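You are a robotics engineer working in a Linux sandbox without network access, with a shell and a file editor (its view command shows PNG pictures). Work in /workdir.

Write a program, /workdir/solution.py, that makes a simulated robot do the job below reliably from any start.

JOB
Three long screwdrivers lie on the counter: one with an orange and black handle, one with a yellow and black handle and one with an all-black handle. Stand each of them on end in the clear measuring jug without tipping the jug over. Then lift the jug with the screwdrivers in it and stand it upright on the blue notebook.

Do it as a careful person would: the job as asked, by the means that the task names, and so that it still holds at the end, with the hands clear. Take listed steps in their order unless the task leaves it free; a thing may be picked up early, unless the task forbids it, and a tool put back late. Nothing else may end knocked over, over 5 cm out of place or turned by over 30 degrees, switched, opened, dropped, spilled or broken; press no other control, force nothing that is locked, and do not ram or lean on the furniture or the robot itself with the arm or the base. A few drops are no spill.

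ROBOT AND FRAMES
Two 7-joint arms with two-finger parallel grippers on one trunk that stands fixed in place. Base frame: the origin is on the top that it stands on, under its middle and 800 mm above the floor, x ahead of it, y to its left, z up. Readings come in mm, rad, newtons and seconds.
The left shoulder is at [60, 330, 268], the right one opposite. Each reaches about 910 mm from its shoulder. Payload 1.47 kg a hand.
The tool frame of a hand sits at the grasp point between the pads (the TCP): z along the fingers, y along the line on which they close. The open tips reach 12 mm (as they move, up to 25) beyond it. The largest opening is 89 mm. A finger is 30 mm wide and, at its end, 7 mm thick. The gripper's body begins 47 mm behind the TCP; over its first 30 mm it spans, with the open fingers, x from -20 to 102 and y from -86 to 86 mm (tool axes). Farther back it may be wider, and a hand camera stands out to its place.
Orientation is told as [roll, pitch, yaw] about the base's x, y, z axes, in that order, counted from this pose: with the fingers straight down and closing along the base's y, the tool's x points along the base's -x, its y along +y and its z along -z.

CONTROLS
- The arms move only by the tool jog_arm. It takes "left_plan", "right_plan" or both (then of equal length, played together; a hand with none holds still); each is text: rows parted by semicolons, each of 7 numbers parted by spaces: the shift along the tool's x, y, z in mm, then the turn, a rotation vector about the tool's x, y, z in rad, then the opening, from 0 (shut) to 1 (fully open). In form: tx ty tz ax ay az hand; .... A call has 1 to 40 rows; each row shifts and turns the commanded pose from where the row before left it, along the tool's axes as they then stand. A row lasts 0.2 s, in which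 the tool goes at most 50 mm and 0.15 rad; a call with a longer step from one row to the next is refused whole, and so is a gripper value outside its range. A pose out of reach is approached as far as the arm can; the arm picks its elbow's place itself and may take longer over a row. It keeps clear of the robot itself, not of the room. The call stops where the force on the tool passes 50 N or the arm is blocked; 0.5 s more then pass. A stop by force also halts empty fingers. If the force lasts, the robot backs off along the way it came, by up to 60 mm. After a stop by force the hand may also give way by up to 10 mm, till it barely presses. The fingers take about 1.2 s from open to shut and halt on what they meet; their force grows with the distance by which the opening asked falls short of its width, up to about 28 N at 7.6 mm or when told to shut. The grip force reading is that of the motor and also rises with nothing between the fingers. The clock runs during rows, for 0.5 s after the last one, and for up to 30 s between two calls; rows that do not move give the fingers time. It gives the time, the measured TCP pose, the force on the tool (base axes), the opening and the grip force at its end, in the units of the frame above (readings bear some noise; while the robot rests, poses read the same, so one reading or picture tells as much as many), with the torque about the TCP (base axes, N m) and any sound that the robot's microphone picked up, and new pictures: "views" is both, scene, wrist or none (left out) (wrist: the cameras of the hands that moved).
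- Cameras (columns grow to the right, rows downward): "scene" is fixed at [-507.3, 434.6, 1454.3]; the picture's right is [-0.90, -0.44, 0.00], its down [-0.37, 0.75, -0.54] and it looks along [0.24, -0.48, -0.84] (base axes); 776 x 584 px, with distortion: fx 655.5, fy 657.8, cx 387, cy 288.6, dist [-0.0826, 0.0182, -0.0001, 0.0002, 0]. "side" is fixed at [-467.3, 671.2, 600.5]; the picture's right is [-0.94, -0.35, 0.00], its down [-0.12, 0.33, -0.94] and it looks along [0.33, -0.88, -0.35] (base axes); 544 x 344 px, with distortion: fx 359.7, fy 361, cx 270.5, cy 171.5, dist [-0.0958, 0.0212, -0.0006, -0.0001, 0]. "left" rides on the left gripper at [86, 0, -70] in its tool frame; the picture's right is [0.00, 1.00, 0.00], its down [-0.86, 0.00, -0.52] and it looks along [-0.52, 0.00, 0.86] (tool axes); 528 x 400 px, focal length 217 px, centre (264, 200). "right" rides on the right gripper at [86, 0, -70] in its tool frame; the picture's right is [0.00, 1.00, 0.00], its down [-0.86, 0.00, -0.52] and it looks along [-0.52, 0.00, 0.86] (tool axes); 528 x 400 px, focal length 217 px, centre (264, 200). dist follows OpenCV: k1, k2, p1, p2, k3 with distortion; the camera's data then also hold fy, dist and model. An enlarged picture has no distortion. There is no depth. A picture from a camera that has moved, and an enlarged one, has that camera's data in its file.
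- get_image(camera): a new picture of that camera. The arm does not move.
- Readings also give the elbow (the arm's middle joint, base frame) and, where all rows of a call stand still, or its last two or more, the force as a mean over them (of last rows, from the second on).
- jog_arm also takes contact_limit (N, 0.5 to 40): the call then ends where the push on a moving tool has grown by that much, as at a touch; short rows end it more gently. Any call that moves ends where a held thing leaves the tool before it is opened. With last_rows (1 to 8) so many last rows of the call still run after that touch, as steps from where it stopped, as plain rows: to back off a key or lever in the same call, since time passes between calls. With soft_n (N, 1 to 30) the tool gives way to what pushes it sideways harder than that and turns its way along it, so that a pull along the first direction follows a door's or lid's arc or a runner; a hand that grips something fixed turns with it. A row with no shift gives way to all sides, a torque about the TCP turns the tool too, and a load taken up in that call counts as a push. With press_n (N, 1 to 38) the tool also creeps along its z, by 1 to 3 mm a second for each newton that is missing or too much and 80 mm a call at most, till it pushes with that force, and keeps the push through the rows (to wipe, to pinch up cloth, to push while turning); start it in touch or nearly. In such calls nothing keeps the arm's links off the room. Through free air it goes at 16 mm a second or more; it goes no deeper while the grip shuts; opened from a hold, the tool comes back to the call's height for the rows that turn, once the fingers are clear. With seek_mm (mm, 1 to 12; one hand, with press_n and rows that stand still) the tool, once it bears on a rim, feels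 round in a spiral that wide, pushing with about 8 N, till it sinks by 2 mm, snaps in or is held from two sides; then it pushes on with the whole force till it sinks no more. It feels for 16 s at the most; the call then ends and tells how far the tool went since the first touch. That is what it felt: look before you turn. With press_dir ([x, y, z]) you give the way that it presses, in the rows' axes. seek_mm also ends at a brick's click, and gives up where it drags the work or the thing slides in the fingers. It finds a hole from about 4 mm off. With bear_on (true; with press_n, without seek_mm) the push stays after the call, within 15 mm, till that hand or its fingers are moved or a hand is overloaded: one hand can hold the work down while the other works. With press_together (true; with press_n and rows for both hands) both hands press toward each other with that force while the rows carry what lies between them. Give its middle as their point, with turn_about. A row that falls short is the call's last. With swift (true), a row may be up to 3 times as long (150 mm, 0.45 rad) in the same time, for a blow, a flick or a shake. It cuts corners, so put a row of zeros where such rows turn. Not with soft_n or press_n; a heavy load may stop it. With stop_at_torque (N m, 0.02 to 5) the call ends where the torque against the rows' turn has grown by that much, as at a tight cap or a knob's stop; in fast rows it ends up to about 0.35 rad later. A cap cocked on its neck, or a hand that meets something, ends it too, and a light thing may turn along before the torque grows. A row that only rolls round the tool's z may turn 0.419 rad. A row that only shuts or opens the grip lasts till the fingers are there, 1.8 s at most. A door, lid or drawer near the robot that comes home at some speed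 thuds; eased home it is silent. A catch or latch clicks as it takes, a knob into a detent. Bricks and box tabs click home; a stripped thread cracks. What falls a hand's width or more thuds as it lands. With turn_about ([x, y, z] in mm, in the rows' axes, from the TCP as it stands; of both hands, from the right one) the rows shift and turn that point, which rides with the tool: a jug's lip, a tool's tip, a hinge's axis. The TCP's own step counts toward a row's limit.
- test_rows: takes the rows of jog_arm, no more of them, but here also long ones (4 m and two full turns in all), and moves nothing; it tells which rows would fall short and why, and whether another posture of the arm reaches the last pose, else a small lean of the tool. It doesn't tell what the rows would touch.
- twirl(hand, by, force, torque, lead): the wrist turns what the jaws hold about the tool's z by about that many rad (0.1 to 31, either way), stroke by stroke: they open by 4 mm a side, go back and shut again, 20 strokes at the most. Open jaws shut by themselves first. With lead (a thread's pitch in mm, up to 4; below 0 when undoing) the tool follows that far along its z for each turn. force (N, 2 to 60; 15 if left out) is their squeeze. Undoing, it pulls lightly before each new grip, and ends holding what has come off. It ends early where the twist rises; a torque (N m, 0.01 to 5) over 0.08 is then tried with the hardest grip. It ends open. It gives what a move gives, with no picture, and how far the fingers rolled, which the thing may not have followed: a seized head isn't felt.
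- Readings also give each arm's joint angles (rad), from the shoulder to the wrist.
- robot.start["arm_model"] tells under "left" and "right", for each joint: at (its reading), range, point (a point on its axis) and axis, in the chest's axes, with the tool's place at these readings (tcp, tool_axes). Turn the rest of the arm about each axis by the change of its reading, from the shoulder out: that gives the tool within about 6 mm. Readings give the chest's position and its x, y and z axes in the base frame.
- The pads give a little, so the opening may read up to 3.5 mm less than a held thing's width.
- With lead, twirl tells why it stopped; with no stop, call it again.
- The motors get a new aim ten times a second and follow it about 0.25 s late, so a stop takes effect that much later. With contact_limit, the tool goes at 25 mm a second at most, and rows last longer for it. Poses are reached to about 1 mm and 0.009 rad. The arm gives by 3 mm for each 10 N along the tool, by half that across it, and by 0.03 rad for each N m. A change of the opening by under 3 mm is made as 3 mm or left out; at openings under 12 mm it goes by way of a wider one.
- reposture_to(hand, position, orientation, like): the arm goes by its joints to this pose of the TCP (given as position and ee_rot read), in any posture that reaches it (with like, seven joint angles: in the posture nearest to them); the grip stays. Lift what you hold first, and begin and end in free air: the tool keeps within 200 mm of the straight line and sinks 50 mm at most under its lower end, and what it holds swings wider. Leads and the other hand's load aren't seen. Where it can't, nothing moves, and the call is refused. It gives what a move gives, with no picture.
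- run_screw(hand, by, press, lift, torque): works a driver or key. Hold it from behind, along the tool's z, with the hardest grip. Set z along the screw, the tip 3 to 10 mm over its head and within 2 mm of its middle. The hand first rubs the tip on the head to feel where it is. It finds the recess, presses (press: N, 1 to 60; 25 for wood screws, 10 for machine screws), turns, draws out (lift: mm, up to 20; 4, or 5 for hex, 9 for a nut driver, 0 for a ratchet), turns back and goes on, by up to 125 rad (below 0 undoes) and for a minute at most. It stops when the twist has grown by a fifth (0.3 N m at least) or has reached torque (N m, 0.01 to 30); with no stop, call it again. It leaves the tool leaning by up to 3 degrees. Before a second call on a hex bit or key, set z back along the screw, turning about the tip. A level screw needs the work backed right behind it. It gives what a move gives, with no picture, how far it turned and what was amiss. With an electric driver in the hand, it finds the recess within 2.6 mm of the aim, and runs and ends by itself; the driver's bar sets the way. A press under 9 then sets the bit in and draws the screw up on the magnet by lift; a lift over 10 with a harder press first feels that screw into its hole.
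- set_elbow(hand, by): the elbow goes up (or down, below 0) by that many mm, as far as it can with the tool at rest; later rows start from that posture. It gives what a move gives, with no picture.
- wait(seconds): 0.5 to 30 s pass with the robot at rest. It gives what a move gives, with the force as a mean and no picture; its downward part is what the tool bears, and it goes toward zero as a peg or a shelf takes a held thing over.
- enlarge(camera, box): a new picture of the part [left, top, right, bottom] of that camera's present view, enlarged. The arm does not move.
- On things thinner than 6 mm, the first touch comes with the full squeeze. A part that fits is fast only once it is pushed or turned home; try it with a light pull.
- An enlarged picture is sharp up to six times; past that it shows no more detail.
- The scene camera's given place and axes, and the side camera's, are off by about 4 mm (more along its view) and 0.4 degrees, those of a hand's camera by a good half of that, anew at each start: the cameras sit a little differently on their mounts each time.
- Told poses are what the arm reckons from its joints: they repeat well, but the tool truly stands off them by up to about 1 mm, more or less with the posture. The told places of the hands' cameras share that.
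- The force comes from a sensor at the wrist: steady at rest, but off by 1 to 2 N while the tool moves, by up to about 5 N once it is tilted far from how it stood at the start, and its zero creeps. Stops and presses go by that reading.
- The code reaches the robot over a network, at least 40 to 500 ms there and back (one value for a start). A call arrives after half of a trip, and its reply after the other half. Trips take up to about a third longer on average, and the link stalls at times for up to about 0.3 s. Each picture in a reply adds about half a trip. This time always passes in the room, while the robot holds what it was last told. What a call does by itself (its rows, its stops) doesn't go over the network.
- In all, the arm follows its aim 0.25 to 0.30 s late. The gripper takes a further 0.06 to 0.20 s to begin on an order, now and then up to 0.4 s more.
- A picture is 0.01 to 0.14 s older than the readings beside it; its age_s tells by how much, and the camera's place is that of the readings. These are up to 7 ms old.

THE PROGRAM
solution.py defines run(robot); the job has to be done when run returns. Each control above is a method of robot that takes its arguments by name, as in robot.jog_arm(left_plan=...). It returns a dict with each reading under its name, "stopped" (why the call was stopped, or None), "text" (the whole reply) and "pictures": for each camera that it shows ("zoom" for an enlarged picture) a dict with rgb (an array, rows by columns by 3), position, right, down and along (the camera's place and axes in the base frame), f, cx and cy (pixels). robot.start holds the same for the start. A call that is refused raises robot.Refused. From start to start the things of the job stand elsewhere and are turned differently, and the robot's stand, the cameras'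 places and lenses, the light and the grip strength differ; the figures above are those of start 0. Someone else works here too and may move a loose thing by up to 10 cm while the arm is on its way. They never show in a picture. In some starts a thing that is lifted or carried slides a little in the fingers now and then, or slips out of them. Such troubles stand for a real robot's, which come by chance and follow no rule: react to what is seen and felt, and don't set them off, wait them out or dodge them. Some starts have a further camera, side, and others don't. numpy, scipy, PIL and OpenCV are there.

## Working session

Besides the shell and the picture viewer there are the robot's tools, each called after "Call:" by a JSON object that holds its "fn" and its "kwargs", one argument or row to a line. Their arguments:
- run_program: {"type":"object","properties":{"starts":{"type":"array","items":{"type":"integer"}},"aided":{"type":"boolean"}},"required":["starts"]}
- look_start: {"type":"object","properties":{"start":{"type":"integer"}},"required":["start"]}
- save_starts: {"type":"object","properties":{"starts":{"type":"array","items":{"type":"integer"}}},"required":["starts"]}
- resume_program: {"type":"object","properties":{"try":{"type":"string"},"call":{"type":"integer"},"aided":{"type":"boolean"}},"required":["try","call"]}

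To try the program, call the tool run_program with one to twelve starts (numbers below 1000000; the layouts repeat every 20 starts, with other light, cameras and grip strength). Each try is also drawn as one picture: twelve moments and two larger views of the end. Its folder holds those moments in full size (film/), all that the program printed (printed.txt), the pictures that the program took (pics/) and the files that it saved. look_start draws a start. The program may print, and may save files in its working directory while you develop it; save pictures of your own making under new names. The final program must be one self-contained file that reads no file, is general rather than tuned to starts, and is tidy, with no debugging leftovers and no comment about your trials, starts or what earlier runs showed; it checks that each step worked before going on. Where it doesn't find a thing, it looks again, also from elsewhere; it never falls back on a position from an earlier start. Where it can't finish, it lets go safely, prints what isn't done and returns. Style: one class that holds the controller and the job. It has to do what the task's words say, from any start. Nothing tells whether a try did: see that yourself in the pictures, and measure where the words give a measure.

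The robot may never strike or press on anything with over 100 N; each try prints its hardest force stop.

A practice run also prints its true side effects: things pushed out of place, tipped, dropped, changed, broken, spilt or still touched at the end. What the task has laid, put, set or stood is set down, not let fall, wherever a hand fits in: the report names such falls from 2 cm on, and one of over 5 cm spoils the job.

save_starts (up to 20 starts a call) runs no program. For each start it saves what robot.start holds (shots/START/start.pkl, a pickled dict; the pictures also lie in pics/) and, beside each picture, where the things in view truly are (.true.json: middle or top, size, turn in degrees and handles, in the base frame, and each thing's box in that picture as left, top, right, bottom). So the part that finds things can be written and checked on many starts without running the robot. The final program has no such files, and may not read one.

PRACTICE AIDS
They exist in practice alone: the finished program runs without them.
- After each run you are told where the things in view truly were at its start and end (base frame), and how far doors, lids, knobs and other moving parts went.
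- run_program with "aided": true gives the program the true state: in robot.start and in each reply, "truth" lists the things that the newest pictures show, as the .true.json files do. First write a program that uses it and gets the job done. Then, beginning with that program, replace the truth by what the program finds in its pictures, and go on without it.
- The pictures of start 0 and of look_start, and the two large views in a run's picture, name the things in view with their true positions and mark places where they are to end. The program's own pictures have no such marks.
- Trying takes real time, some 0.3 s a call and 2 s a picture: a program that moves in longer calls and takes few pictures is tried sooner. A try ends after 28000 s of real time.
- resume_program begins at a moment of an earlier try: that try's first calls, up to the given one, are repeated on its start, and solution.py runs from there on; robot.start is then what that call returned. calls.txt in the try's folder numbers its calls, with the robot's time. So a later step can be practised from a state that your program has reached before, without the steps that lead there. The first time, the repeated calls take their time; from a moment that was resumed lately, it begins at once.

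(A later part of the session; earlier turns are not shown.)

Call:
{"fn": "run_program", "kwargs": {
  "starts": [40,41,42,43,44,45,46,47,48,49,50,51],
  "aided": false
}}

```text
start 40: the program ran to its end; ended at 283 s after 131 calls; force stops 0; side effects: none; picture: runs/019_start40/film.png
truly, at the start (base frame, mm): cross screwdriver middle [-320.0, -220.0, 15.0], turned 0.0 degrees; measuring jug middle [-470.0, -516.0, 73.0], turned 0.0 degrees; flat screwdriver middle [-326.0, -359.0, 15.0], turned -96.0 degrees; nut driver middle [-111.0, -377.0, 15.0], turned -26.0 degrees; notebook middle [-660.0, -620.0, 7.0], turned 178.0 degrees
truly, at the end (base frame, mm): cross screwdriver middle [-675.0, -563.0, 115.0], turned -42.0 degrees; measuring jug middle [-649.0, -571.0, 86.0], turned 86.0 degrees; flat screwdriver middle [-650.0, -620.0, 121.0], turned 83.0 degrees; nut driver middle [-676.0, -612.0, 132.0], turned 41.0 degrees; notebook middle [-660.0, -620.0, 7.0], turned 178.0 degrees; pen middle [-660.0, -430.0, 5.0], turned 170.0 degrees; steel screw dish middle [-660.0, -270.0, 11.0], turned 90.0 degrees; open inverter's cover screw middle [-673.0, -259.0, 10.0], turned 80.0 degrees
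truly, parts that move: left counter socket switch turns from -11 (shut) to 11 (open) degrees: -11 at the start, -11 to -11 on the way, -11 at the end; right counter socket switch turns from -11 (shut) to 11 (open) degrees: -11 at the start, -11 to -11 on the way, -11 at the end
Done.
calls 131 clock 276.9 real 641

start 41: the program ran to its end; ended at 526 s after 255 calls; force stops 0; side effects: none; picture: runs/019_start41/film.png
truly, at the start (base frame, mm): cross screwdriver middle [-303.0, -198.0, 15.0], turned 85.0 degrees; measuring jug middle [-465.0, -363.0, 73.0], turned 119.0 degrees; flat screwdriver middle [-189.0, -416.0, 15.0], turned -167.0 degrees; nut driver middle [-332.0, -656.0, 15.0], turned 104.0 degrees; notebook middle [-579.0, -634.0, 7.0], turned -75.0 degrees
truly, at the end (base frame, mm): cross screwdriver middle [-603.0, -635.0, 116.0], turned 5.0 degrees; measuring jug middle [-562.0, -635.0, 86.0], turned -26.0 degrees; flat screwdriver middle [-556.0, -651.0, 122.0], turned 126.0 degrees; nut driver middle [-610.0, -603.0, 126.0], turned -6.0 degrees; notebook middle [-579.0, -634.0, 7.0], turned -75.0 degrees; pen middle [-660.0, -430.0, 5.0], turned 170.0 degrees; steel screw dish middle [-660.0, -270.0, 11.0], turned 90.0 degrees
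truly, parts that move: left counter socket switch turns from -11 (shut) to 11 (open) degrees: -11 at the start, -11 to -11 on the way, -11 at the end; right counter socket switch turns from -11 (shut) to 11 (open) degrees: -11 at the start, -11 to -11 on the way, -11 at the end; screwdriver drawer slides from 0 (shut) to 360 (open) mm: 0 at the start, 0 to 0 on the way, 0 at the end
Setback: the jug has moved.
Setback: the yellow screwdriver does not land on the jug's floor.
Setback: the yellow screwdriver does not land on the jug's floor.
Setback: stopped (right hand): the held thing left the tool; the commanded pose is now the measured one.
Setback: the black screwdriver has slipped out.
Done.
calls 255 clock 523.8 real 1276

start 42: the program ran to its end; ended at 292 s after 142 calls; force stops 0; side effects: none; picture: runs/019_start42/film.png
truly, at the start (base frame, mm): cross screwdriver middle [297.0, 206.0, 15.0], turned -118.0 degrees; measuring jug middle [499.0, 348.0, 73.0], turned -81.0 degrees; flat screwdriver middle [300.0, 340.0, 15.0], turned 180.0 degrees; nut driver middle [185.0, 444.0, 15.0], turned -172.0 degrees; notebook middle [503.0, 697.0, 7.0], turned 82.0 degrees; 60 watt test bulb middle [480.0, 100.0, 96.0], turned -180.0 degrees; shut inverter's cover screw middle [439.0, -190.0, 146.0], turned -90.0 degrees; test lamp middle [480.0, 100.0, 34.0], turned -180.0 degrees; counter test board fuse middle [610.0, 162.0, 70.0], turned -90.0 degrees; right counter socket switch middle [671.0, 8.0, 58.0], turned to -11.0 degrees (shut -11.0, open 11.0); left counter socket switch middle [671.0, 85.0, 58.0], turned to -11.0 degrees (shut -11.0, open 11.0); shut inverter's cover middle [324.0, -320.0, 88.0], turned -90.0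 degrees; shut inverter's mains cord middle [533.0, -235.0, 10.0]
truly, at the end (base frame, mm): cross screwdriver middle [470.0, 689.0, 116.0], turned 15.0 degrees; measuring jug middle [507.0, 687.0, 86.0], turned -79.0 degrees; flat screwdriver middle [505.0, 661.0, 123.0], turned 110.0 degrees; nut driver middle [493.0, 746.0, 127.0], turned -75.0 degrees; notebook middle [503.0, 697.0, 7.0], turned 82.0 degrees; shut inverter's cover screw middle [439.0, -450.0, 146.0], turned -90.0 degrees; shut inverter's cover middle [324.0, -320.0, 88.0], turned -90.0 degrees; shut inverter's cover screw middle [439.0, -190.0, 146.0], turned -90.0 degrees; shut inverter's cover screw middle [209.0, -450.0, 146.0], turned -90.0 degrees; shut inverter fuse cap middle [478.0, -420.0, 83.0], turned -90.0 degrees; shut inverter's cover screw middle [209.0, -190.0, 146.0], turned -90.0 degrees; shut inverter middle [340.0, -320.0, 76.0], turned -90.0 degrees; pen middle [660.0, 430.0, 5.0], turned -10.0 degrees; black wing nut middle [370.0, -692.0, 229.0], turned -90.0 degrees; shut inverter's red lead middle [444.0, -468.0, 9.0]; red wing nut middle [270.0, -692.0, 229.0], turned -90.0 degrees
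truly, parts that move: right counter socket switch turns from -11 (shut) to 11 (open) degrees: -11 at the start, -11 to -11 on the way, -11 at the end; left counter socket switch turns from -11 (shut) to 11 (open) degrees: -11 at the start, -11 to -11 on the way, -11 at the end
Done.
calls 142 clock 289.6 real 633

start 43: the program ran to its end; ended at 372 s after 185 calls; force stops 0; side effects: none; picture: runs/019_start43/film.png
truly, at the start (base frame, mm): cross screwdriver middle [320.0, 220.0, 15.0], turned 180.0 degrees; measuring jug middle [520.0, 405.0, 73.0], turned -90.0 degrees; flat screwdriver middle [295.0, 305.0, 15.0], turned -9.0 degrees; nut driver middle [60.0, 491.0, 15.0], turned 149.0 degrees; notebook middle [621.0, 714.0, 7.0], turned -74.0 degrees; 60 watt test bulb middle [480.0, 100.0, 96.0], turned -180.0 degrees; shut inverter's cover screw middle [439.0, -190.0, 146.0], turned -90.0 degrees; shut inverter's cover screw middle [209.0, -190.0, 146.0], turned -90.0 degrees; test lamp middle [480.0, 100.0, 34.0], turned -180.0 degrees; counter test board fuse middle [610.0, 162.0, 70.0], turned -90.0 degrees; test lamp's white plug middle [211.0, 39.0, 19.0], turned -35.0 degrees; shut inverter's mains plug middle [210.0, -71.0, 19.0], turned 173.0 degrees; test lamp cord middle [190.0, 97.0, 24.0]; right counter socket switch middle [671.0, 8.0, 58.0], turned to -11.0 degrees (shut -11.0, open 11.0); shut inverter power switch middle [171.0, -230.0, 109.0], turned to -11.0 degrees (shut -11.0, open 11.0); left counter socket switch middle [671.0, 85.0, 58.0], turned to -11.0 degrees (shut -11.0, open 11.0)
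truly, at the end (base frame, mm): cross screwdriver middle [611.0, 720.0, 108.0], turned 45.0 degrees; measuring jug middle [613.0, 706.0, 86.0], turned -177.0 degrees; flat screwdriver middle [642.0, 744.0, 122.0], turned -104.0 degrees; nut driver middle [657.0, 717.0, 120.0], turned 161.0 degrees; notebook middle [621.0, 714.0, 7.0], turned -74.0 degrees; red wing nut middle [270.0, -692.0, 229.0], turned -90.0 degrees; black wing nut middle [370.0, -692.0, 229.0], turned -90.0 degrees; orange vent cap of cell 4 middle [278.0, -775.0, 212.0], turned -90.0 degrees; shut inverter's cover screw middle [209.0, -450.0, 146.0], turned -90.0 degrees; orange vent cap of cell 1 middle [362.0, -775.0, 212.0], turned -90.0 degrees; orange vent cap of cell 2 middle [362.0, -830.0, 212.0], turned -90.0 degrees; shut inverter charge rate switch middle [171.0, -410.0, 109.0], turned to -11.0 degrees (shut -11.0, open 11.0); shut inverter's cover middle [324.0, -320.0, 88.0], turned -90.0 degrees; blue test battery middle [320.0, -790.0, 117.0], turned -90.0 degrees; orange vent cap of cell 3 middle [362.0, -885.0, 212.0], turned -90.0 degrees; shut inverter's red lug middle [204.0, -540.0, 5.0], turned 180.0 degrees
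truly, parts that move: right counter socket switch turns from -11 (shut) to 11 (open) degrees: -11 at the start, -11 to -11 on the way, -11 at the end; shut inverter power switch turns from -11 (shut) to 11 (open) degrees: -11 at the start, -11 to -11 on the way, -11 at the end; left counter socket switch turns from -11 (shut) to 11 (open) degrees: -11 at the start, -11 to -11 on the way, -11 at the end; shut inverter charge rate switch turns from -11 (shut) to 11 (open) degrees: -11 at the start, -11 to -11 on the way, -11 at the end
Setback: the yellow screwdriver has to be taken anew.
Setback: stopped (left hand): the held thing left the tool; the commanded pose is now the measured one.
Done.
calls 185 clock 366.1 real 890

start 44: the program ran to its end; ended at 335 s after 176 calls; force stops 0; side effects: none; picture: runs/019_start44/film.png
truly, at the start (base frame, mm): cross screwdriver middle [310.0, 159.0, 15.0], turned 140.0 degrees; measuring jug middle [520.0, 405.0, 73.0], turned -90.0 degrees; flat screwdriver middle [382.0, 363.0, 15.0], turned -86.0 degrees; nut driver middle [178.0, 557.0, 15.0], turned 42.0 degrees; notebook middle [419.0, 664.0, 7.0], turned 165.0 degrees; 60 watt test bulb middle [480.0, 100.0, 96.0], turned 180.0 degrees; shut inverter's cover screw middle [439.0, -190.0, 146.0], turned -90.0 degrees; test lamp cord middle [351.0, 72.0, 5.0]; test lamp middle [480.0, 100.0, 34.0], turned 180.0 degrees; test lamp's white plug middle [211.0, 39.0, 19.0], turned -42.0 degrees; counter test board fuse middle [610.0, 162.0, 70.0], turned -90.0 degrees; shut inverter's mains plug middle [210.0, -71.0, 19.0], turned 173.0 degrees; right counter socket switch middle [671.0, 8.0, 58.0], turned to -11.0 degrees (shut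 -11.0, open 11.0); left counter socket switch middle [671.0, 85.0, 58.0], turned to -11.0 degrees (shut -11.0, open 11.0); shut inverter power switch middle [171.0, -230.0, 109.0], turned to -11.0 degrees (shut -11.0, open 11.0); shut inverter's cover middle [324.0, -320.0, 88.0], turned -90.0 degrees
truly, at the end (base frame, mm): cross screwdriver middle [439.0, 635.0, 119.0], turned 130.0 degrees; measuring jug middle [415.0, 644.0, 86.0], turned -94.0 degrees; flat screwdriver middle [442.0, 684.0, 124.0], turned -150.0 degrees; nut driver middle [410.0, 681.0, 119.0], turned -110.0 degrees; notebook middle [419.0, 664.0, 7.0], turned 165.0 degrees; shut inverter's cover screw middle [209.0, -450.0, 146.0], turned -90.0 degrees; shut inverter charge rate switch middle [171.0, -410.0, 109.0], turned to -11.0 degrees (shut -11.0, open 11.0); blue test battery middle [320.0, -790.0, 117.0], turned -90.0 degrees; shut inverter's black lug middle [204.0, -595.0, 5.0], turned 180.0 degrees; shut inverter's red lug middle [204.0, -540.0, 5.0], turned 180.0 degrees
truly, parts that move: right counter socket switch turns from -11 (shut) to 11 (open) degrees: -11 at the start, -11 to -11 on the way, -11 at the end; left counter socket switch turns from -11 (shut) to 11 (open) degrees: -11 at the start, -11 to -11 on the way, -11 at the end; shut inverter power switch turns from -11 (shut) to 11 (open) degrees: -11 at the start, -11 to -11 on the way, -11 at the end; shut inverter charge rate switch turns from -11 (shut) to 11 (open) degrees: -11 at the start, -11 to -11 on the way, -11 at the end
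Setback: the black screwdriver has moved.
Setback: stopped (left hand): the held thing left the tool; the commanded pose is now the measured one.
Done.
calls 176 clock 333.5 real 764

start 45: the program ran to its end; ended at 264 s after 132 calls; force stops 0; side effects: none; picture: runs/019_start45/film.png
truly, at the start (base frame, mm): cross screwdriver middle [-292.0, -93.0, 17.0], turned 177.0 degrees; measuring jug middle [-520.0, -355.0, 73.0], turned 90.0 degrees; flat screwdriver middle [-118.0, -289.0, 15.0], turned 13.0 degrees; nut driver middle [-300.0, -658.0, 15.0], turned -90.0 degrees; notebook middle [-571.0, -647.0, 7.0], turned 59.0 degrees
truly, at the end (base frame, mm): cross screwdriver middle [-559.0, -675.0, 116.0], turned 109.0 degrees; measuring jug middle [-562.0, -629.0, 86.0], turned 60.0 degrees; flat screwdriver middle [-598.0, -654.0, 123.0], turned 6.0 degrees; nut driver middle [-529.0, -634.0, 129.0], turned -148.0 degrees; notebook middle [-571.0, -647.0, 7.0], turned 59.0 degrees; pen middle [-660.0, -380.0, 5.0], turned 170.0 degrees
truly, parts that move: left counter socket switch turns from -11 (shut) to 11 (open) degrees: -11 at the start, -11 to -11 on the way, -11 at the end; right counter socket switch turns from -11 (shut) to 11 (open) degrees: -11 at the start, -11 to -11 on the way, -11 at the end
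Done.
calls 132 clock 257.8 real 605

start 46: the program ran to its end; ended at 488 s after 253 calls; force stops 0; side effects: none; picture: runs/019_start46/film.png
truly, at the start (base frame, mm): cross screwdriver middle [362.0, -295.0, 15.0], turned 102.0 degrees; measuring jug middle [520.0, 5.0, 73.0], turned -90.0 degrees; flat screwdriver middle [175.0, -89.0, 15.0], turned 0.0 degrees; nut driver middle [336.0, 86.0, 15.0], turned 32.0 degrees; notebook middle [592.0, 267.0, 7.0], turned -170.0 degrees; 60 watt test bulb middle [480.0, -300.0, 96.0], turned 180.0 degrees; counter test board fuse middle [610.0, -238.0, 70.0], turned -90.0 degrees; test lamp middle [480.0, -300.0, 34.0], turned 180.0 degrees; test lamp cord middle [378.0, -332.0, 7.0]; test lamp's white plug middle [210.0, -361.0, 19.0], turned -46.0 degrees
truly, at the end (base frame, mm): cross screwdriver middle [602.0, 273.0, 101.0], turned -105.0 degrees; measuring jug middle [584.0, 248.0, 86.0], turned -116.0 degrees; flat screwdriver middle [558.0, 279.0, 147.0], turned -30.0 degrees; nut driver middle [569.0, 236.0, 130.0], turned 61.0 degrees; notebook middle [592.0, 267.0, 7.0], turned -170.0 degrees; shut inverter's cover screw middle [209.0, -590.0, 146.0], turned -90.0 degrees; shut inverter's cover screw middle [439.0, -590.0, 146.0], turned -90.0 degrees; shut inverter's cover middle [324.0, -720.0, 88.0], turned -90.0 degrees; shut inverter power switch middle [171.0, -630.0, 109.0], turned to -11.0 degrees (shut -11.0, open 11.0); shut inverter middle [340.0, -720.0, 76.0], turned -90.0 degrees; shut inverter's cover screw middle [209.0, -850.0, 146.0], turned -90.0 degrees; shut inverter charge rate switch middle [171.0, -810.0, 109.0], turned to -11.0 degrees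 (shut -11.0, open 11.0); shut inverter's mains plug middle [210.0, -471.0, 19.0], turned 173.0 degrees; pen middle [660.0, 30.0, 5.0], turned -10.0 degrees; 60 watt test bulb middle [480.0, -300.0, 96.0], turned 180.0 degrees; test lamp's white plug middle [210.0, -361.0, 19.0], turned -37.0 degrees
truly, parts that move: screwdriver drawer slides from 0 (shut) to 360 (open) mm: 0 at the start, 0 to 0 on the way, 0 at the end; left counter socket switch turns from -11 (shut) to 11 (open) degrees: -11 at the start, -11 to -11 on the way, -11 at the end; right counter socket switch turns from -11 (shut) to 11 (open) degrees: -11 at the start, -11 to -11 on the way, -11 at the end; shut inverter power switch turns from -11 (shut) to 11 (open) degrees: -11 at the start, -11 to -11 on the way, -11 at the end; shut inverter charge rate switch turns from -11 (shut) to 11 (open) degrees: -11 at the start, -11 to -11 on the way, -11 at the end
Setback: the yellow screwdriver is not well between the fingers.
Setback: the left arm finds no way.
Setback: the left arm finds no way.
Setback: the left arm finds no way.
Setback: the left arm finds no way.
Setback: the left arm finds no way.
Setback: the left arm finds no way.
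Setback: the left arm finds no way.
Setback: the yellow screwdriver has to be taken anew.
Done.
calls 253 clock 483.2 real 1075

start 47: the program ran to its end; ended at 379 s after 188 calls; force stops 0; side effects: none; picture: runs/019_start47/film.png
truly, at the start (base frame, mm): cross screwdriver middle [261.0, 53.0, 15.0], turned -170.0 degrees; measuring jug middle [520.0, 305.0, 73.0], turned -90.0 degrees; flat screwdriver middle [163.0, 227.0, 15.0], turned -11.0 degrees; nut driver middle [90.0, 506.0, 15.0], turned -65.0 degrees; notebook middle [615.0, 582.0, 7.0], turned -74.0 degrees; 60 watt test bulb middle [480.0, 0.0, 96.0], turned 180.0 degrees; test lamp cord middle [335.0, -22.0, 6.0]; test lamp's white plug middle [211.0, -61.0, 19.0], turned -161.0 degrees; test lamp middle [480.0, 0.0, 34.0], turned 180.0 degrees; counter test board fuse middle [610.0, 62.0, 70.0], turned -90.0 degrees
truly, at the end (base frame, mm): cross screwdriver middle [639.0, 604.0, 119.0], turned -135.0 degrees; measuring jug middle [602.0, 581.0, 86.0], turned -179.0 degrees; flat screwdriver middle [614.0, 614.0, 122.0], turned -99.0 degrees; nut driver middle [661.0, 586.0, 129.0], turned 167.0 degrees; notebook middle [615.0, 582.0, 7.0], turned -74.0 degrees; shut inverter's cover screw middle [439.0, -550.0, 146.0], turned -90.0 degrees; black wing nut middle [370.0, -792.0, 229.0], turned -90.0 degrees; shut inverter's cover middle [324.0, -420.0, 88.0], turned -90.0 degrees; shut inverter charge rate switch middle [171.0, -510.0, 109.0], turned to -11.0 degrees (shut -11.0, open 11.0); shut inverter fuse cap middle [479.0, -520.0, 83.0], turned -90.0 degrees; shut inverter middle [340.0, -420.0, 76.0], turned -90.0 degrees; orange vent cap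 of cell 1 middle [362.0, -875.0, 212.0], turned -90.0 degrees; pen middle [660.0, 330.0, 5.0], turned -10.0 degrees; shut inverter's cover screw middle [210.0, -290.0, 146.0], turned -90.0 degrees; shut inverter power switch middle [171.0, -330.0, 109.0], turned to -11.0 degrees (shut -11.0, open 11.0); shut inverter's red lug middle [204.0, -640.0, 5.0], turned -180.0 degrees
truly, parts that move: shut inverter power switch turns from -11 (shut) to 11 (open) degrees: -11 at the start, -11 to -11 on the way, -11 at the end; shut inverter charge rate switch turns from -11 (shut) to 11 (open) degrees: -11 at the start, -11 to -11 on the way, -11 at the end
Setback: the yellow screwdriver has to be taken anew.
Setback: stopped (left hand): the held thing left the tool; the commanded pose is now the measured one.
Done.
calls 188 clock 373.5 real 815

start 48: the program ran to its end; ended at 300 s after 144 calls; force stops 0; side effects: none; picture: runs/019_start48/film.png
truly, at the start (base frame, mm): cross screwdriver middle [286.0, 159.0, 16.0], turned 27.0 degrees; measuring jug middle [469.0, 537.0, 73.0], turned -4.0 degrees; flat screwdriver middle [402.0, 324.0, 15.0], turned -4.0 degrees; nut driver middle [264.0, 481.0, 15.0], turned -43.0 degrees; notebook middle [660.0, 620.0, 7.0], turned -2.0 degrees; 60 watt test bulb middle [480.0, 100.0, 96.0], turned 180.0 degrees; shut inverter's cover screw middle [439.0, -190.0, 146.0], turned -90.0 degrees; test lamp middle [480.0, 100.0, 34.0], turned 180.0 degrees; test lamp cord middle [333.0, 84.0, 5.0]; counter test board fuse middle [610.0, 162.0, 70.0], turned -90.0 degrees; test lamp's white plug middle [211.0, 39.0, 19.0], turned -155.0 degrees; shut inverter's mains plug middle [211.0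, -71.0, 19.0], turned 173.0 degrees; right counter socket switch middle [671.0, 8.0, 58.0], turned to -11.0 degrees (shut -11.0, open 11.0); shut inverter power switch middle [171.0, -230.0, 109.0], turned to -11.0 degrees (shut -11.0, open 11.0); left counter socket switch middle [671.0, 85.0, 58.0], turned to -11.0 degrees (shut -11.0, open 11.0); shut inverter's cover middle [324.0, -320.0, 88.0], turned -90.0 degrees
truly, at the end (base frame, mm): cross screwdriver middle [698.0, 632.0, 108.0], turned -87.0 degrees; measuring jug middle [657.0, 632.0, 86.0], turned 149.0 degrees; flat screwdriver middle [705.0, 593.0, 122.0], turned -168.0 degrees; nut driver middle [646.0, 613.0, 127.0], turned 26.0 degrees; notebook middle [660.0, 620.0, 7.0], turned -2.0 degrees; red wing nut middle [270.0, -692.0, 229.0], turned -90.0 degrees; black wing nut middle [370.0, -692.0, 229.0], turned -90.0 degrees; orange vent cap of cell 4 middle [278.0, -775.0, 212.0], turned -90.0 degrees; shut inverter's cover screw middle [210.0, -450.0, 146.0], turned -90.0 degrees; orange vent cap of cell 1 middle [362.0, -775.0, 212.0], turned -90.0 degrees; shut inverter's cover screw middle [439.0, -450.0, 146.0], turned -90.0 degrees; orange vent cap of cell 5 middle [278.0, -830.0, 212.0], turned -90.0 degrees; orange vent cap of cell 2 middle [362.0, -830.0, 212.0], turned -90.0 degrees; pen middle [660.0, 430.0, 5.0], turned -10.0 degrees; shut inverter's cover middle [324.0, -320.0, 88.0], turned -90.0 degrees; orange vent cap of cell 6 middle [278.0, -885.0, 212.0], turned -90.0 degrees
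truly, parts that move: right counter socket switch turns from -11 (shut) to 11 (open) degrees: -11 at the start, -11 to -11 on the way, -11 at the end; shut inverter power switch turns from -11 (shut) to 11 (open) degrees: -11 at the start, -11 to -11 on the way, -11 at the end; left counter socket switch turns from -11 (shut) to 11 (open) degrees: -11 at the start, -11 to -11 on the way, -11 at the end; screwdriver drawer slides from 0 (shut) to 360 (open) mm: 0 at the start, 0 to 0 on the way, 0 at the end
Done.
calls 144 clock 294.2 real 669

start 49: the program ran to its end; ended at 324 s after 163 calls; force stops 0; side effects: none; picture: runs/019_start49/film.png
truly, at the start (base frame, mm): cross screwdriver middle [320.0, 170.0, 15.0], turned 180.0 degrees; measuring jug middle [520.0, 355.0, 73.0], turned -90.0 degrees; flat screwdriver middle [300.0, 290.0, 15.0], turned 180.0 degrees; nut driver middle [300.0, 450.0, 15.0], turned 180.0 degrees; notebook middle [660.0, 570.0, 7.0], turned -2.0 degrees; 60 watt test bulb middle [480.0, 50.0, 96.0], turned -180.0 degrees; test lamp middle [480.0, 50.0, 34.0], turned -180.0 degrees; counter test board fuse middle [610.0, 112.0, 70.0], turned -90.0 degrees; shut inverter's cover screw middle [439.0, -240.0, 146.0], turned -90.0 degrees; test lamp's white plug middle [211.0, -11.0, 19.0], turned -35.0 degrees; test lamp cord middle [190.0, 47.0, 24.0]; left counter socket switch middle [671.0, 35.0, 58.0], turned to -11.0 degrees (shut -11.0, open 11.0); shut inverter's mains plug middle [210.0, -121.0, 19.0], turned 173.0 degrees; right counter socket switch middle [671.0, -42.0, 58.0], turned to -11.0 degrees (shut -11.0, open 11.0)
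truly, at the end (base frame, mm): cross screwdriver middle [693.0, 587.0, 117.0], turned -145.0 degrees; measuring jug middle [652.0, 584.0, 86.0], turned 120.0 degrees; flat screwdriver middle [639.0, 598.0, 121.0], turned -82.0 degrees; nut driver middle [685.0, 531.0, 129.0], turned 110.0 degrees; notebook middle [660.0, 570.0, 7.0], turned -2.0 degrees; shut inverter's cover screw middle [439.0, -500.0, 146.0], turned -90.0 degrees; shut inverter's cover middle [324.0, -370.0, 88.0], turned -90.0 degrees; shut inverter fuse cap middle [478.0, -470.0, 83.0], turned -90.0 degrees; black wing nut middle [370.0, -742.0, 229.0], turned -90.0 degrees; red wing nut middle [270.0, -742.0, 229.0], turned -90.0 degrees; shut inverter middle [340.0, -370.0, 76.0], turned -90.0 degrees; shut inverter's cover screw middle [209.0, -240.0, 146.0], turned -90.0 degrees; pen middle [660.0, 380.0, 5.0], turned -10.0 degrees; shut inverter's red lead middle [444.0, -518.0, 9.0]; shut inverter's black lead middle [468.0, -534.0, 9.0]; orange vent cap of cell 1 middle [362.0, -825.0, 212.0], turned -90.0 degrees
truly, parts that move: left counter socket switch turns from -11 (shut) to 11 (open) degrees: -11 at the start, -11 to -11 on the way, -11 at the end; right counter socket switch turns from -11 (shut) to 11 (open) degrees: -11 at the start, -11 to -11 on the way, -11 at the end
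Setback: stopped (left hand): the held thing left the tool; the commanded pose is now the measured one.
Done.
calls 163 clock 318.1 real 737

start 50: the program ran to its end; ended at 274 s after 137 calls; force stops 0; side effects: none; picture: runs/019_start50/film.png
truly, at the start (base frame, mm): cross screwdriver middle [314.0, 45.0, 15.0], turned -98.0 degrees; measuring jug middle [504.0, 124.0, 73.0], turned -3.0 degrees; flat screwdriver middle [139.0, 156.0, 15.0], turned 36.0 degrees; nut driver middle [370.0, 257.0, 15.0], turned -19.0 degrees; notebook middle [578.0, 476.0, 7.0], turned 51.0 degrees; 60 watt test bulb middle [480.0, -100.0, 96.0], turned 180.0 degrees; test lamp's white plug middle [198.0, -142.0, 19.0], turned -142.0 degrees; test lamp middle [480.0, -100.0, 34.0], turned 180.0 degrees; test lamp cord middle [350.0, -154.0, 5.0]; counter test board fuse middle [610.0, -38.0, 70.0], turned -90.0 degrees
truly, at the end (base frame, mm): cross screwdriver middle [600.0, 485.0, 117.0], turned -155.0 degrees; measuring jug middle [592.0, 469.0, 86.0], turned -2.0 degrees; flat screwdriver middle [546.0, 450.0, 120.0], turned 14.0 degrees; nut driver middle [558.0, 508.0, 131.0], turned -86.0 degrees; notebook middle [578.0, 476.0, 7.0], turned 51.0 degrees; shut inverter's cover middle [324.0, -520.0, 88.0], turned -90.0 degrees; shut inverter's cover screw middle [439.0, -650.0, 146.0], turned -90.0 degrees; shut inverter's cover screw middle [210.0, -390.0, 146.0], turned -90.0 degrees; shut inverter middle [340.0, -520.0, 76.0], turned -90.0 degrees; pen middle [660.0, 230.0, 5.0], turned -10.0 degrees; shut inverter fuse cap middle [479.0, -620.0, 83.0], turned -90.0 degrees; black wing nut middle [370.0, -892.0, 229.0],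 turned -90.0 degrees; shut inverter's red lead middle [444.0, -668.0, 9.0]; shut inverter's black lead middle [468.0, -684.0, 9.0]; open inverter's cover screw middle [647.0, 81.0, 10.0], turned -140.0 degrees
truly, parts that move: right counter socket switch turns from -11 (shut) to 11 (open) degrees: -11 at the start, -11 to -11 on the way, -11 at the end; left counter socket switch turns from -11 (shut) to 11 (open) degrees: -11 at the start, -11 to -11 on the way, -11 at the end
Done.
calls 137 clock 267.9 real 602

start 51: the program ran to its end; ended at 290 s after 149 calls; force stops 0; side effects: none; picture: runs/019_start51/film.png
truly, at the start (base frame, mm): cross screwdriver middle [227.0, 204.0, 15.0], turned -107.0 degrees; measuring jug middle [446.0, 361.0, 73.0], turned -125.0 degrees; flat screwdriver middle [140.0, 432.0, 15.0], turned 170.0 degrees; nut driver middle [78.0, 591.0, 15.0], turned 138.0 degrees; notebook middle [501.0, 665.0, 7.0], turned 21.0 degrees; 60 watt test bulb middle [480.0, 100.0, 96.0], turned 180.0 degrees; shut inverter's cover screw middle [439.0, -190.0, 146.0], turned -90.0 degrees; test lamp middle [480.0, 100.0, 34.0], turned 180.0 degrees; test lamp cord middle [332.0, 84.0, 5.0]; test lamp's white plug middle [211.0, 39.0, 19.0], turned -8.0 degrees; counter test board fuse middle [610.0, 162.0, 70.0], turned -90.0 degrees; shut inverter's mains plug middle [210.0, -71.0, 19.0], turned 173.0 degrees; right counter socket switch middle [671.0, 8.0, 58.0], turned to -11.0 degrees (shut -11.0, open 11.0); left counter socket switch middle [671.0, 85.0, 58.0], turned to -11.0 degrees (shut -11.0, open 11.0); shut inverter power switch middle [171.0, -230.0, 109.0], turned to -11.0 degrees (shut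 -11.0, open 11.0); shut inverter's cover middle [324.0, -320.0, 88.0], turned -90.0 degrees
truly, at the end (base frame, mm): cross screwdriver middle [499.0, 704.0, 116.0], turned -20.0 degrees; measuring jug middle [505.0, 658.0, 86.0], turned -127.0 degrees; flat screwdriver middle [543.0, 673.0, 122.0], turned 180.0 degrees; nut driver middle [475.0, 660.0, 131.0], turned -19.0 degrees; notebook middle [501.0, 665.0, 7.0], turned 21.0 degrees; shut inverter's cover screw middle [439.0, -450.0, 146.0], turned -90.0 degrees; shut inverter's cover middle [324.0, -320.0, 88.0], turned -90.0 degrees; shut inverter's cover screw middle [439.0, -190.0, 146.0], turned -90.0 degrees; shut inverter fuse cap middle [478.0, -420.0, 83.0], turned -90.0 degrees; shut inverter middle [340.0, -320.0, 76.0], turned -90.0 degrees; shut inverter charge rate switch middle [171.0, -410.0, 109.0], turned to -11.0 degrees (shut -11.0, open 11.0); pen middle [660.0, 430.0, 5.0], turned -10.0 degrees; shut inverter power switch middle [171.0, -230.0, 109.0], turned to -11.0 degrees (shut -11.0, open 11.0); shut inverter's red lead middle [444.0, -468.0, 9.0]; red wing nut middle [270.0, -692.0, 229.0], turned -90.0 degrees; shut inverter's mains cord middle [533.0, -235.0, 10.0]
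truly, parts that move: right counter socket switch turns from -11 (shut) to 11 (open) degrees: -11 at the start, -11 to -11 on the way, -11 at the end; left counter socket switch turns from -11 (shut) to 11 (open) degrees: -11 at the start, -11 to -11 on the way, -11 at the end; shut inverter power switch turns from -11 (shut) to 11 (open) degrees: -11 at the start, -11 to -11 on the way, -11 at the end; shut inverter charge rate switch turns from -11 (shut) to 11 (open) degrees: -11 at the start, -11 to -11 on the way, -11 at the end
Done.
calls 149 clock 284.2 real 693
```

View /workdir/runs/019_start46/film.png

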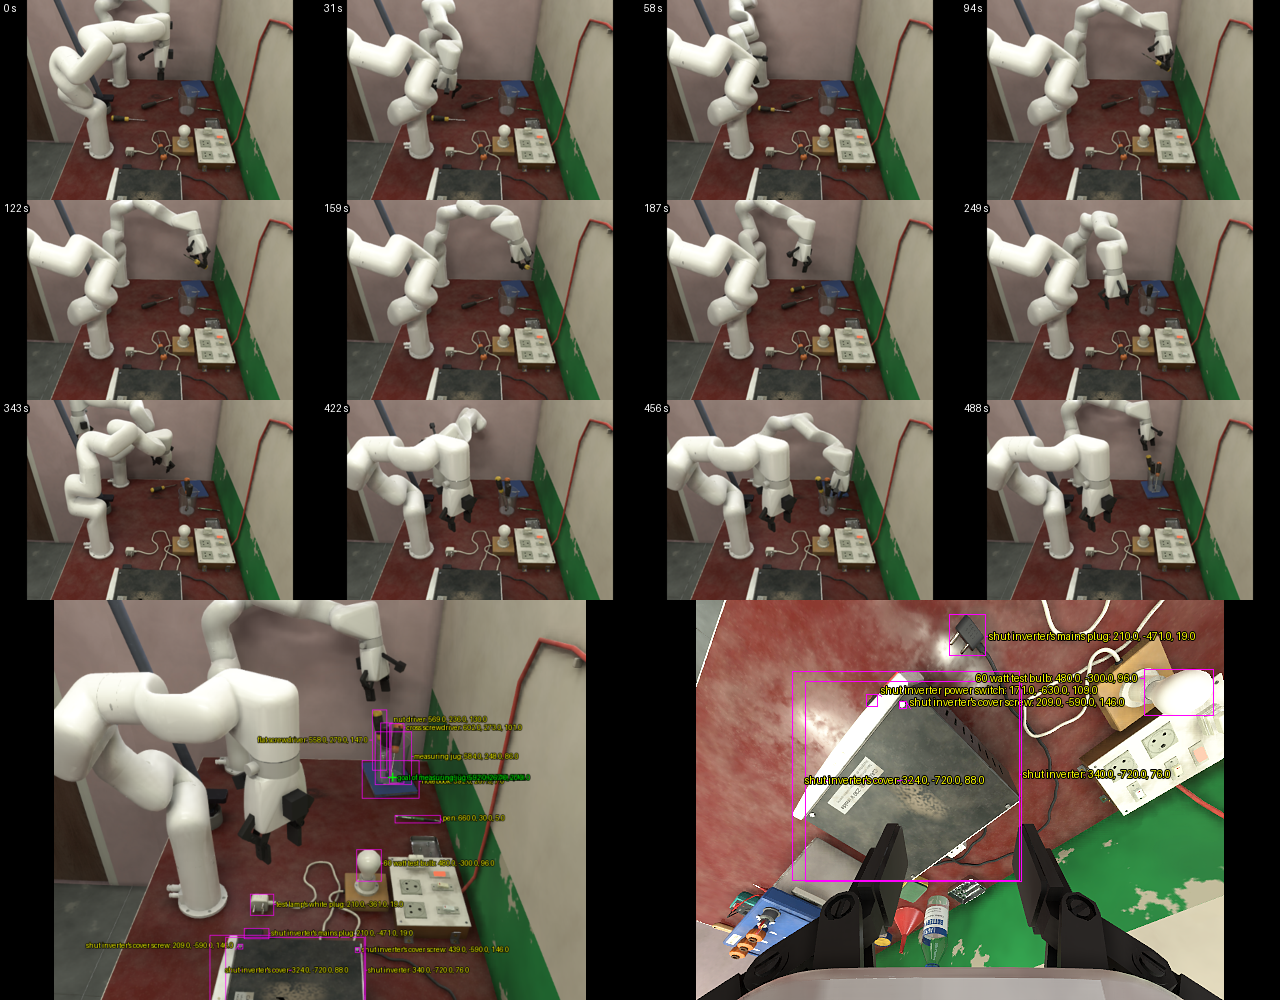

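```bash
cd /workdir; cat dev/lg.sh; ls runs/019_start46 | head -30; ls runs/019_start46/film; grep -n "TASK\|SETBACK\|standing\|in jug\|held \|plan" runs/019_start46/log.txt | cut -c1-170
```

```text
# usage: lg.sh RUNDIR from to   (compact log)
sed -E 's/ T \[[^]]*\]//; s/gap //; s/stopped in row ([0-9]+) \([a-z]+ hand\): TOUCH.*/T\1/; s/ +/ /g; s/\. / /g; s/\.\]/]/g; s/\[ /[/g' /workdir/runs/$1/log.txt | grep -v "^ survey" | awk -v a=$2 -v b=$3 '{ if ($1 ~ /^[0-9]+$/) n=$1; if (n>=a && n<=b) print }' | cut -c1-${4:-150}
calls.txt
film
film.png
log.txt
pics
printed.txt
solution.py
v004.pkl
v005.pkl
v006.pkl
v007.pkl
v009.pkl
v010.pkl
v014.pkl
v022.pkl
v023.pkl
v024.pkl
v025.pkl
v027.pkl
v028.pkl
v031.pkl
v036.pkl
v038.pkl
v042.pkl
v043.pkl
v044.pkl
v045.pkl
v046.pkl
v048.pkl
v050.pkl
00_0s.png
01_31s.png
02_58s.png
03_94s.png
04_122s.png
05_159s.png
06_187s.png
07_249s.png
08_343s.png
09_422s.png
10_456s.png
11_488s.png
1:TASK survey  0
3:TASK handle_driver yellow 0
4:   plan park 40 [1.4, 1.5, 1.5]
7:   plan look_at 31 [0.4, 0.4, 0.5]
12:   in jug []
13:   plan look_at 40 [0.3, 0.4, 0.4]
16:   plan pick_up 40 [2.8, 2.8, 3.1]
26:SETBACK RuntimeError('the yellow screwdriver is not well between the fingers')
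27:TASK handle_driver yellow 19
29:   plan look_at 29 [0.4, 0.6, 0.7]
34:   in jug []
35:   plan look_at 39 [0.5, 0.6, 0.6]
38:   plan pick_up 40 [3.1, 2.9, 3.0]
47:   held 37 0.54 flip +1 slant 120 tip change 58 along -5
49:   held 39 0.66 flip +1 slant 135 tip change 0 along -0
50:   plan lay_down 0 []
51:SETBACK RuntimeError('the left arm finds no way')
52:TASK handle_driver yellow 39
53:   plan look_at 22 [0.7, 0.7, 0.8]
59:   in jug []
61:   held 47 0.47 flip +1 slant 135 tip change 115 along -32
63:   held 49 0.45 flip +1 slant 135 tip change 115 along -33
64:   plan lay_down 0 []
65:SETBACK RuntimeError('the left arm finds no way')
66:TASK handle_driver yellow 49
68:   held 51 0.45 flip +1 slant 135 tip change 3 along -3
69:   plan lay_down 0 []
70:SETBACK RuntimeError('the left arm finds no way')
71:TASK handle_driver yellow 51
72:   plan look_at 29 [0.4, 0.5, 0.7]
77:   in jug []
79:   held 58 0.51 flip +1 slant 135 tip change 0 along 0
81:   held 60 0.53 flip +1 slant 135 tip change 0 along -0
82:   plan lay_down 0 []
83:SETBACK RuntimeError('the left arm finds no way')
84:TASK handle_driver yellow 60
85:   plan look_at 27 [0.4, 0.5, 0.5]
90:   in jug []
92:   held 67 0.55 flip +1 slant 135 tip change 2 along -1
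94:   held 69 0.55 flip +1 slant 135 tip change 1 along 1
95:   plan lay_down 0 []
96:SETBACK RuntimeError('the left arm finds no way')
97:TASK handle_driver yellow 69
99:   held 71 0.51 flip +1 slant 134 tip change 3 along 1
100:   plan lay_down 0 []
101:SETBACK RuntimeError('the left arm finds no way')
102:TASK handle_driver yellow 71
103:   plan look_at 26 [0.7, 0.7, 0.8]
108:   in jug []
110:   held 78 0.47 flip +1 slant 136 tip change 9 along 7
112:   held 80 0.49 flip +1 slant 134 tip change 18 along -1
113:   plan lay_down 0 []
114:SETBACK RuntimeError('the left arm finds no way')
115:TASK handle_driver yellow 80
116:   plan look_at 31 [0.7, 0.7, 0.8]
119:   plan look_at 31 [1.5, 2.0, 2.0]
124:   in jug []
126:   held 90 0.51 flip +1 slant 130 tip change 46 along -8
128:   held 92 0.60 flip +1 slant 116 tip change 0 along -0
129:   plan lay_down 33 [1.5, 1.7, 1.8]
137:SETBACK RuntimeError('the yellow screwdriver has to be taken anew')
138:TASK handle_driver black 99
140:   plan look_at 31 [0.4, 0.4, 0.4]
145:   in jug []
146:   plan look_at 40 [0.3, 0.4, 0.5]
149:   plan pick_up 40 [1.6, 1.7, 1.7]
159:   held 118 0.76 flip +1 slant 62 tip change 17 along 6
160:   plan bring_over_jug 39 [1.4, 1.5, 1.6]
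164:   held 122 0.90 flip +1 slant 56 tip change 2 along 0
173:   plan look_at 31 [0.3, 0.4, 0.4]
177:   standing 134 0.52  side -89 lean 14 tip [  2. -13.]
179:   in jug ['black']
180:TASK handle_driver orange 135
182:   plan look_at 16 [0.6, 0.8, 0.8]
185:   plan pick_up 6 [5.3, 5.9, 6.6]
195:   held 149 0.78 flip +1 slant 105 tip change 12 along 7
196:   plan bring_over_jug 34 [2.8, 2.8, 2.9]
200:   held 153 0.85 flip +1 slant 101 tip change 3 along 0
209:   plan look_at 27 [0.8, 0.8, 0.8]
215:   standing 167 0.67  side 97 lean 17 tip [11. 10.]
216:   standing 167 0.50  side -90 lean 13 tip [ -1. -16.]
218:   in jug ['black', 'orange']
219:TASK handle_driver yellow 168
220:   plan park 40 [2.4, 2.4, 2.5]
225:   plan look_at 23 [2.1, 2.2, 2.3]
231:   plan pick_up 6 [3.2, 4.0, 4.1]
241:   held 188 0.93 flip +1 slant 72 tip change 4 along 2
242:   plan bring_over_jug 32 [2.0, 2.5, 2.8]
247:   held 193 1.01 flip +1 slant 70 tip change 3 along -0
257:   plan look_at 26 [0.8, 0.8, 0.9]
262:   standing 207 0.69  side 94 lean 17 tip [9. 9.]
263:   standing 207 0.32  side 173 lean 13 tip [-25. -17.]
264:   standing 207 0.44  side -100 lean 11 tip [  3. -23.]
265:   plan look_at 24 [1.7, 1.7, 1.8]
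268:   standing 210 0.33  side 170 lean 23 tip [ 11. -31.]
269:   plan look_at 28 [1.6, 2.1, 2.2]
272:   standing 213 0.42  side 161 lean 17 tip [-6. -5.]
274:   in jug ['black', 'orange', 'yellow']
275:TASK handle_jug  214
276:   plan park 40 [0.7, 0.7, 0.8]
279:   plan look_at 40 [1.0, 1.1, 1.1]
286:   plan look_at 29 [0.4, 0.4, 0.5]
290:   standing 227 0.65  side 96 lean 17 tip [13. 11.]
291:   standing 227 0.24  side 179 lean 2 tip [-46.  -3.]
292:   standing 227 0.47  side -101 lean 17 tip [12. -9.]
293:   plan look_at 34 [1.1, 1.3, 1.4]
296:   standing 230 0.39  side 162 lean 18 tip [-6. -6.]
298:   in jug ['black', 'orange', 'yellow']
300:   plan move_jug 39 [1.0, 1.2, 1.2]
317:   plan look_at 40 [0.6, 0.6, 0.6]
321:   standing 252 0.82  side 66 lean 31 tip [-11. -35.]
322:   standing 252 0.38  side 152 lean 17 tip [-14.  -0.]
323:   standing 252 0.76  side -127 lean 19 tip [ 9. -4.]
325:   in jug ['black', 'orange', 'yellow']
```

```bash
cd /workdir; bash dev/lg.sh 019_start46 186 214 170; ls runs/019_start46/pics | tail -8; cat dev/show.py; cat dev/pv.py | head -40
```

```text
186 jog r pick_up/glide [331 213 118] 32.4 F [-0.4, -0.5, -0.9] rows 8 lim None 
188 wait [0.1, -0.1, -0.3] [0.01, 0.0, 0.0] [-0.3, -0.4, -0.9] [0.04, 0.02, 0.0]
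 held 188 0.93 flip +1 slant 72 tip change 4 along 2
 plan bring_over_jug 32 [2.0, 2.5, 2.8]
189 rep r stand_in_jug/bring_over_jug [282 185 109] 32.4 F [-0.3, 0.3, -0.8] dq 0.02 
190 rep r stand_in_jug/bring_over_jug [345 114 199] 32.4 F [-0.3, -0.3, -0.9] dq 0.02 
191 rep r stand_in_jug/bring_over_jug [467 19 431] 32.4 F [0.2, -0.5, -1.0] dq 0.03 
193 wait [0.0, 0.0, -0.2] [0.0, -0.01, -0.01] [0.2, -0.6, -1.0] [0.01, 0.02, 0.09]
 held 193 1.01 flip +1 slant 70 tip change 3 along -0
 jug 194 jug_in_scene 0.68 [-10 16] 
195 jog r stand_in_jug/glide [468 19 217] 32.4 F [0.2, -0.9, -0.8] rows 28 lim 4 
196 wait [0.2, 0.2, -0.3] [-0.04, 0.02, -0.01] [0.2, -0.8, -0.9] [0.02, 0.03, 0.11]
197 jog r lower/glide [467 20 207] 32.4 F [-0.4, -0.7, -0.4] rows 30 lim 1.5 STOP T7
198 wait [0.1, 0.0, -0.3] [-0.01, 0.0, -0.01] [-0.4, -0.7, -0.6] [0.02, -0.05, 0.1]
199 jog r lower/glide [467 20 207] 32.4 F [-0.6, -0.6, -0.3] rows 24 lim 1.5 STOP T2
 jug 200 jug_in_scene 0.50 [-10 14] 
201 jog r let_go/set_opening [467 20 206] 60.4 F [-0.2, -0.6, -0.7] rows 1 lim None 
202 jog r stand_in_jug/glide [399 19 285] 60.4 F [-0.1, -0.5, -0.2] rows 12 lim None 
 plan look_at 26 [0.8, 0.8, 0.9]
203 rep r inspect/look_at [448 -67 253] 60.4 F [0.0, -0.4, 0.3] dq 0.06 
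204 rep r inspect/look_at [496 -42 311] 60.4 F [-0.4, -0.3, 0.0] dq 0.13 
 jug 207 inspect_jug 0.84 [-1 3] 
 standing 207 0.69 side 94 lean 17 tip [9 9]
 standing 207 0.32 side 173 lean 13 tip [-25 -17]
 standing 207 0.44 side -100 lean 11 tip [3 -23]
 plan look_at 24 [1.7, 1.7, 1.8]
208 rep r inspect_jug/look_at [495 22 317] 60.4 F [-0.2, 0.0, 0.6] dq 0.03 
 jug 210 inspect_jug 0.67 [-4 -2] 
 standing 210 0.33 side 170 lean 23 tip [11 -31]
 plan look_at 28 [1.6, 2.1, 2.2]
211 rep r inspect_jug/look_at [504 -85 300] 60.4 F [-0.3, -0.1, -0.1] dq 0.01 
 jug 213 inspect_jug 0.62 [2 1] 
 standing 213 0.42 side 161 lean 17 tip [-6 -5]
 jug 214 jug_in_scene 0.39 [-6 13] 
 in jug ['black', 'orange', 'yellow']
TASK handle_jug 214
 plan park 40 [0.7, 0.7, 0.8]
285_left.json
285_left.png
286_scene.json
286_scene.png
287_zoom.json
287_zoom.png
288_zoom.json
288_zoom.png
import sys,pickle,cv2,numpy as np
def load(f):
    if f.endswith('.pkl'): return np.ascontiguousarray(pickle.load(open(f,'rb'))['pic']['rgb'][...,::-1])
    return cv2.imread(f)
def sheet(ims,cols,w,out):
    h=max(int(round(i.shape[0]*w/i.shape[1])) for i in ims); r=[]
    for i in ims:
        k=cv2.resize(i,(w,int(round(i.shape[0]*w/i.shape[1]))),interpolation=cv2.INTER_AREA if i.shape[1]>w else cv2.INTER_CUBIC)
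        r.append(np.pad(k,((0,h-k.shape[0]),(0,0),(0,0))))
    while len(r)%cols: r.append(np.zeros_like(r[0]))
    cv2.imwrite(out,np.vstack([np.hstack(r[i:i+cols]) for i in range(0,len(r),cols)]))
if __name__=='__main__':
    sheet([load(f) for f in sys.argv[3:]],int(sys.argv[1]),int(sys.argv[2]),'/workdir/my/a.png')
import sys,glob; sys.path.insert(0,'/workdir/dev')
from vt import *
m=module(('1_head','2_motion','3_vision','4_job'))
def rdir(run):
    r,_,k=str(run).partition('.')
    return glob.glob('/workdir/runs/%03d_start%s'%(int(r),k or '*'))[0]
def load(run,n):
    d=pickle.load(open(rdir(run)+'/v%03d.pkl'%int(n),'rb')); d['pic']['rgb']=cv2.imdecode(d['pic']['rgb'],1)
    st=dict(S(int(rdir(run).split('start')[1].split('_')[0])%20))
    if 'arm_model' in d['readings']: st.update({k:d['readings'][k] for k in('arm_model','chest position')})
    j=m.ScrewdriverJob(R(st)); j.readings.update(d['readings'])
    for k in ('lying','standing','jug','notebook','held','extent'): setattr(j,k,d[k])
    j.counter=((j.cells[...,:2]>=j.extent[0])&(j.cells[...,:2]<=j.extent[1])).all(-1)
    return j,j.study(d['pic']),d
def draw(j,v,im,n,dr,col=(0,255,0)):
    L=m.DRIVERS[n]['length']; b,a=dr; ac=m.unit(np.cross(a,v['position']-b)); s=np.array(m.HANDLE_PROFILE[0]+[106,L]); r=np.array(m.HANDLE_PROFILE[1]+[3,3])
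    P=np.vstack([b+s[:,None]*a+r[:,None]*ac,(b+s[:,None]*a-r[:,None]*ac)[::-1]]); cv2.polylines(im,[np.clip(j.project(v,P),-3000,3000).round().astype(np.int32)],True,col,1)
def drawjug(j,v,im,jug,col=(255,255,0)):
    a=np.linspace(-np.pi,np.pi,61); r=59+11.8*np.exp(-(a/.3)**2); P=m.heading(a+jug[2]+np.pi)*r[:,None]+[jug[0],jug[1],jug[3]+145]
    for p in j.project(v,P)[::2]: cv2.circle(im,tuple(np.clip(p,-99,9999).round().astype(int).tolist()),1,col,-1)
if __name__=='__main__':
    ims=[]; run=sys.argv[1]
    for n in sys.argv[2:]:
        if ':' in n: run,n=n.split(':')
        j,v,d=load(run,n.rstrip('p')); im=paint(v) if n.endswith('p') else np.ascontiguousarray(v['rgb'][...,::-1]); txt=''
        if 'inspect_jug' in d['why'] and j.jug is not None:
            sc,jug=j.spot_jug(v,j.jug,25,1.); drawjug(j,v,im,jug); txt+='J%.2f'%sc; j.jug=jug
            for nm in j.standing:
                sc,dr=j.find_standing(v,nm); draw(j,v,im,nm,dr); txt+=' %s%.2f'%(nm[0],sc)
        else:
            for nm,dr in {**j.lying,**j.standing}.items(): draw(j,v,im,nm,dr)
            if j.jug is not None: drawjug(j,v,im,j.jug)
        if j.held: draw(j,v,im,j.held[1],m.carried(j.pose(j.held[0]),j.held[2]),(255,0,255))
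        cv2.putText(im,'%s:%s %s'%(run,n,txt),(4,16),0,.55,(255,255,255),2); ims.append(im)
    sheet(ims,min(4,len(ims)),480 if len(ims)>3 else 600,'/workdir/my/a.png')
```

```bash
cd /workdir; python dev/pv.py 19.46 207 210 213 227 230 252 2>&1 | tail -3
```

```text
(no output)
```

```bash
cd /workdir; python dev/show.py 3 520 runs/019_start46/pics/287_zoom.png runs/019_start46/pics/288_zoom.png $(ls runs/019_start46/pics/*zoom.png | tail -12 | head -10 | sed -n '1p;3p;4p;5p'); ls runs/019_start46/pics/*zoom.png | tail -12
```

```text
runs/019_start46/pics/197_zoom.png
runs/019_start46/pics/225_zoom.png
runs/019_start46/pics/232_zoom.png
runs/019_start46/pics/239_zoom.png
runs/019_start46/pics/242_zoom.png
runs/019_start46/pics/245_zoom.png
runs/019_start46/pics/246_zoom.png
runs/019_start46/pics/260_zoom.png
runs/019_start46/pics/263_zoom.png
runs/019_start46/pics/264_zoom.png
runs/019_start46/pics/287_zoom.png
runs/019_start46/pics/288_zoom.png
```

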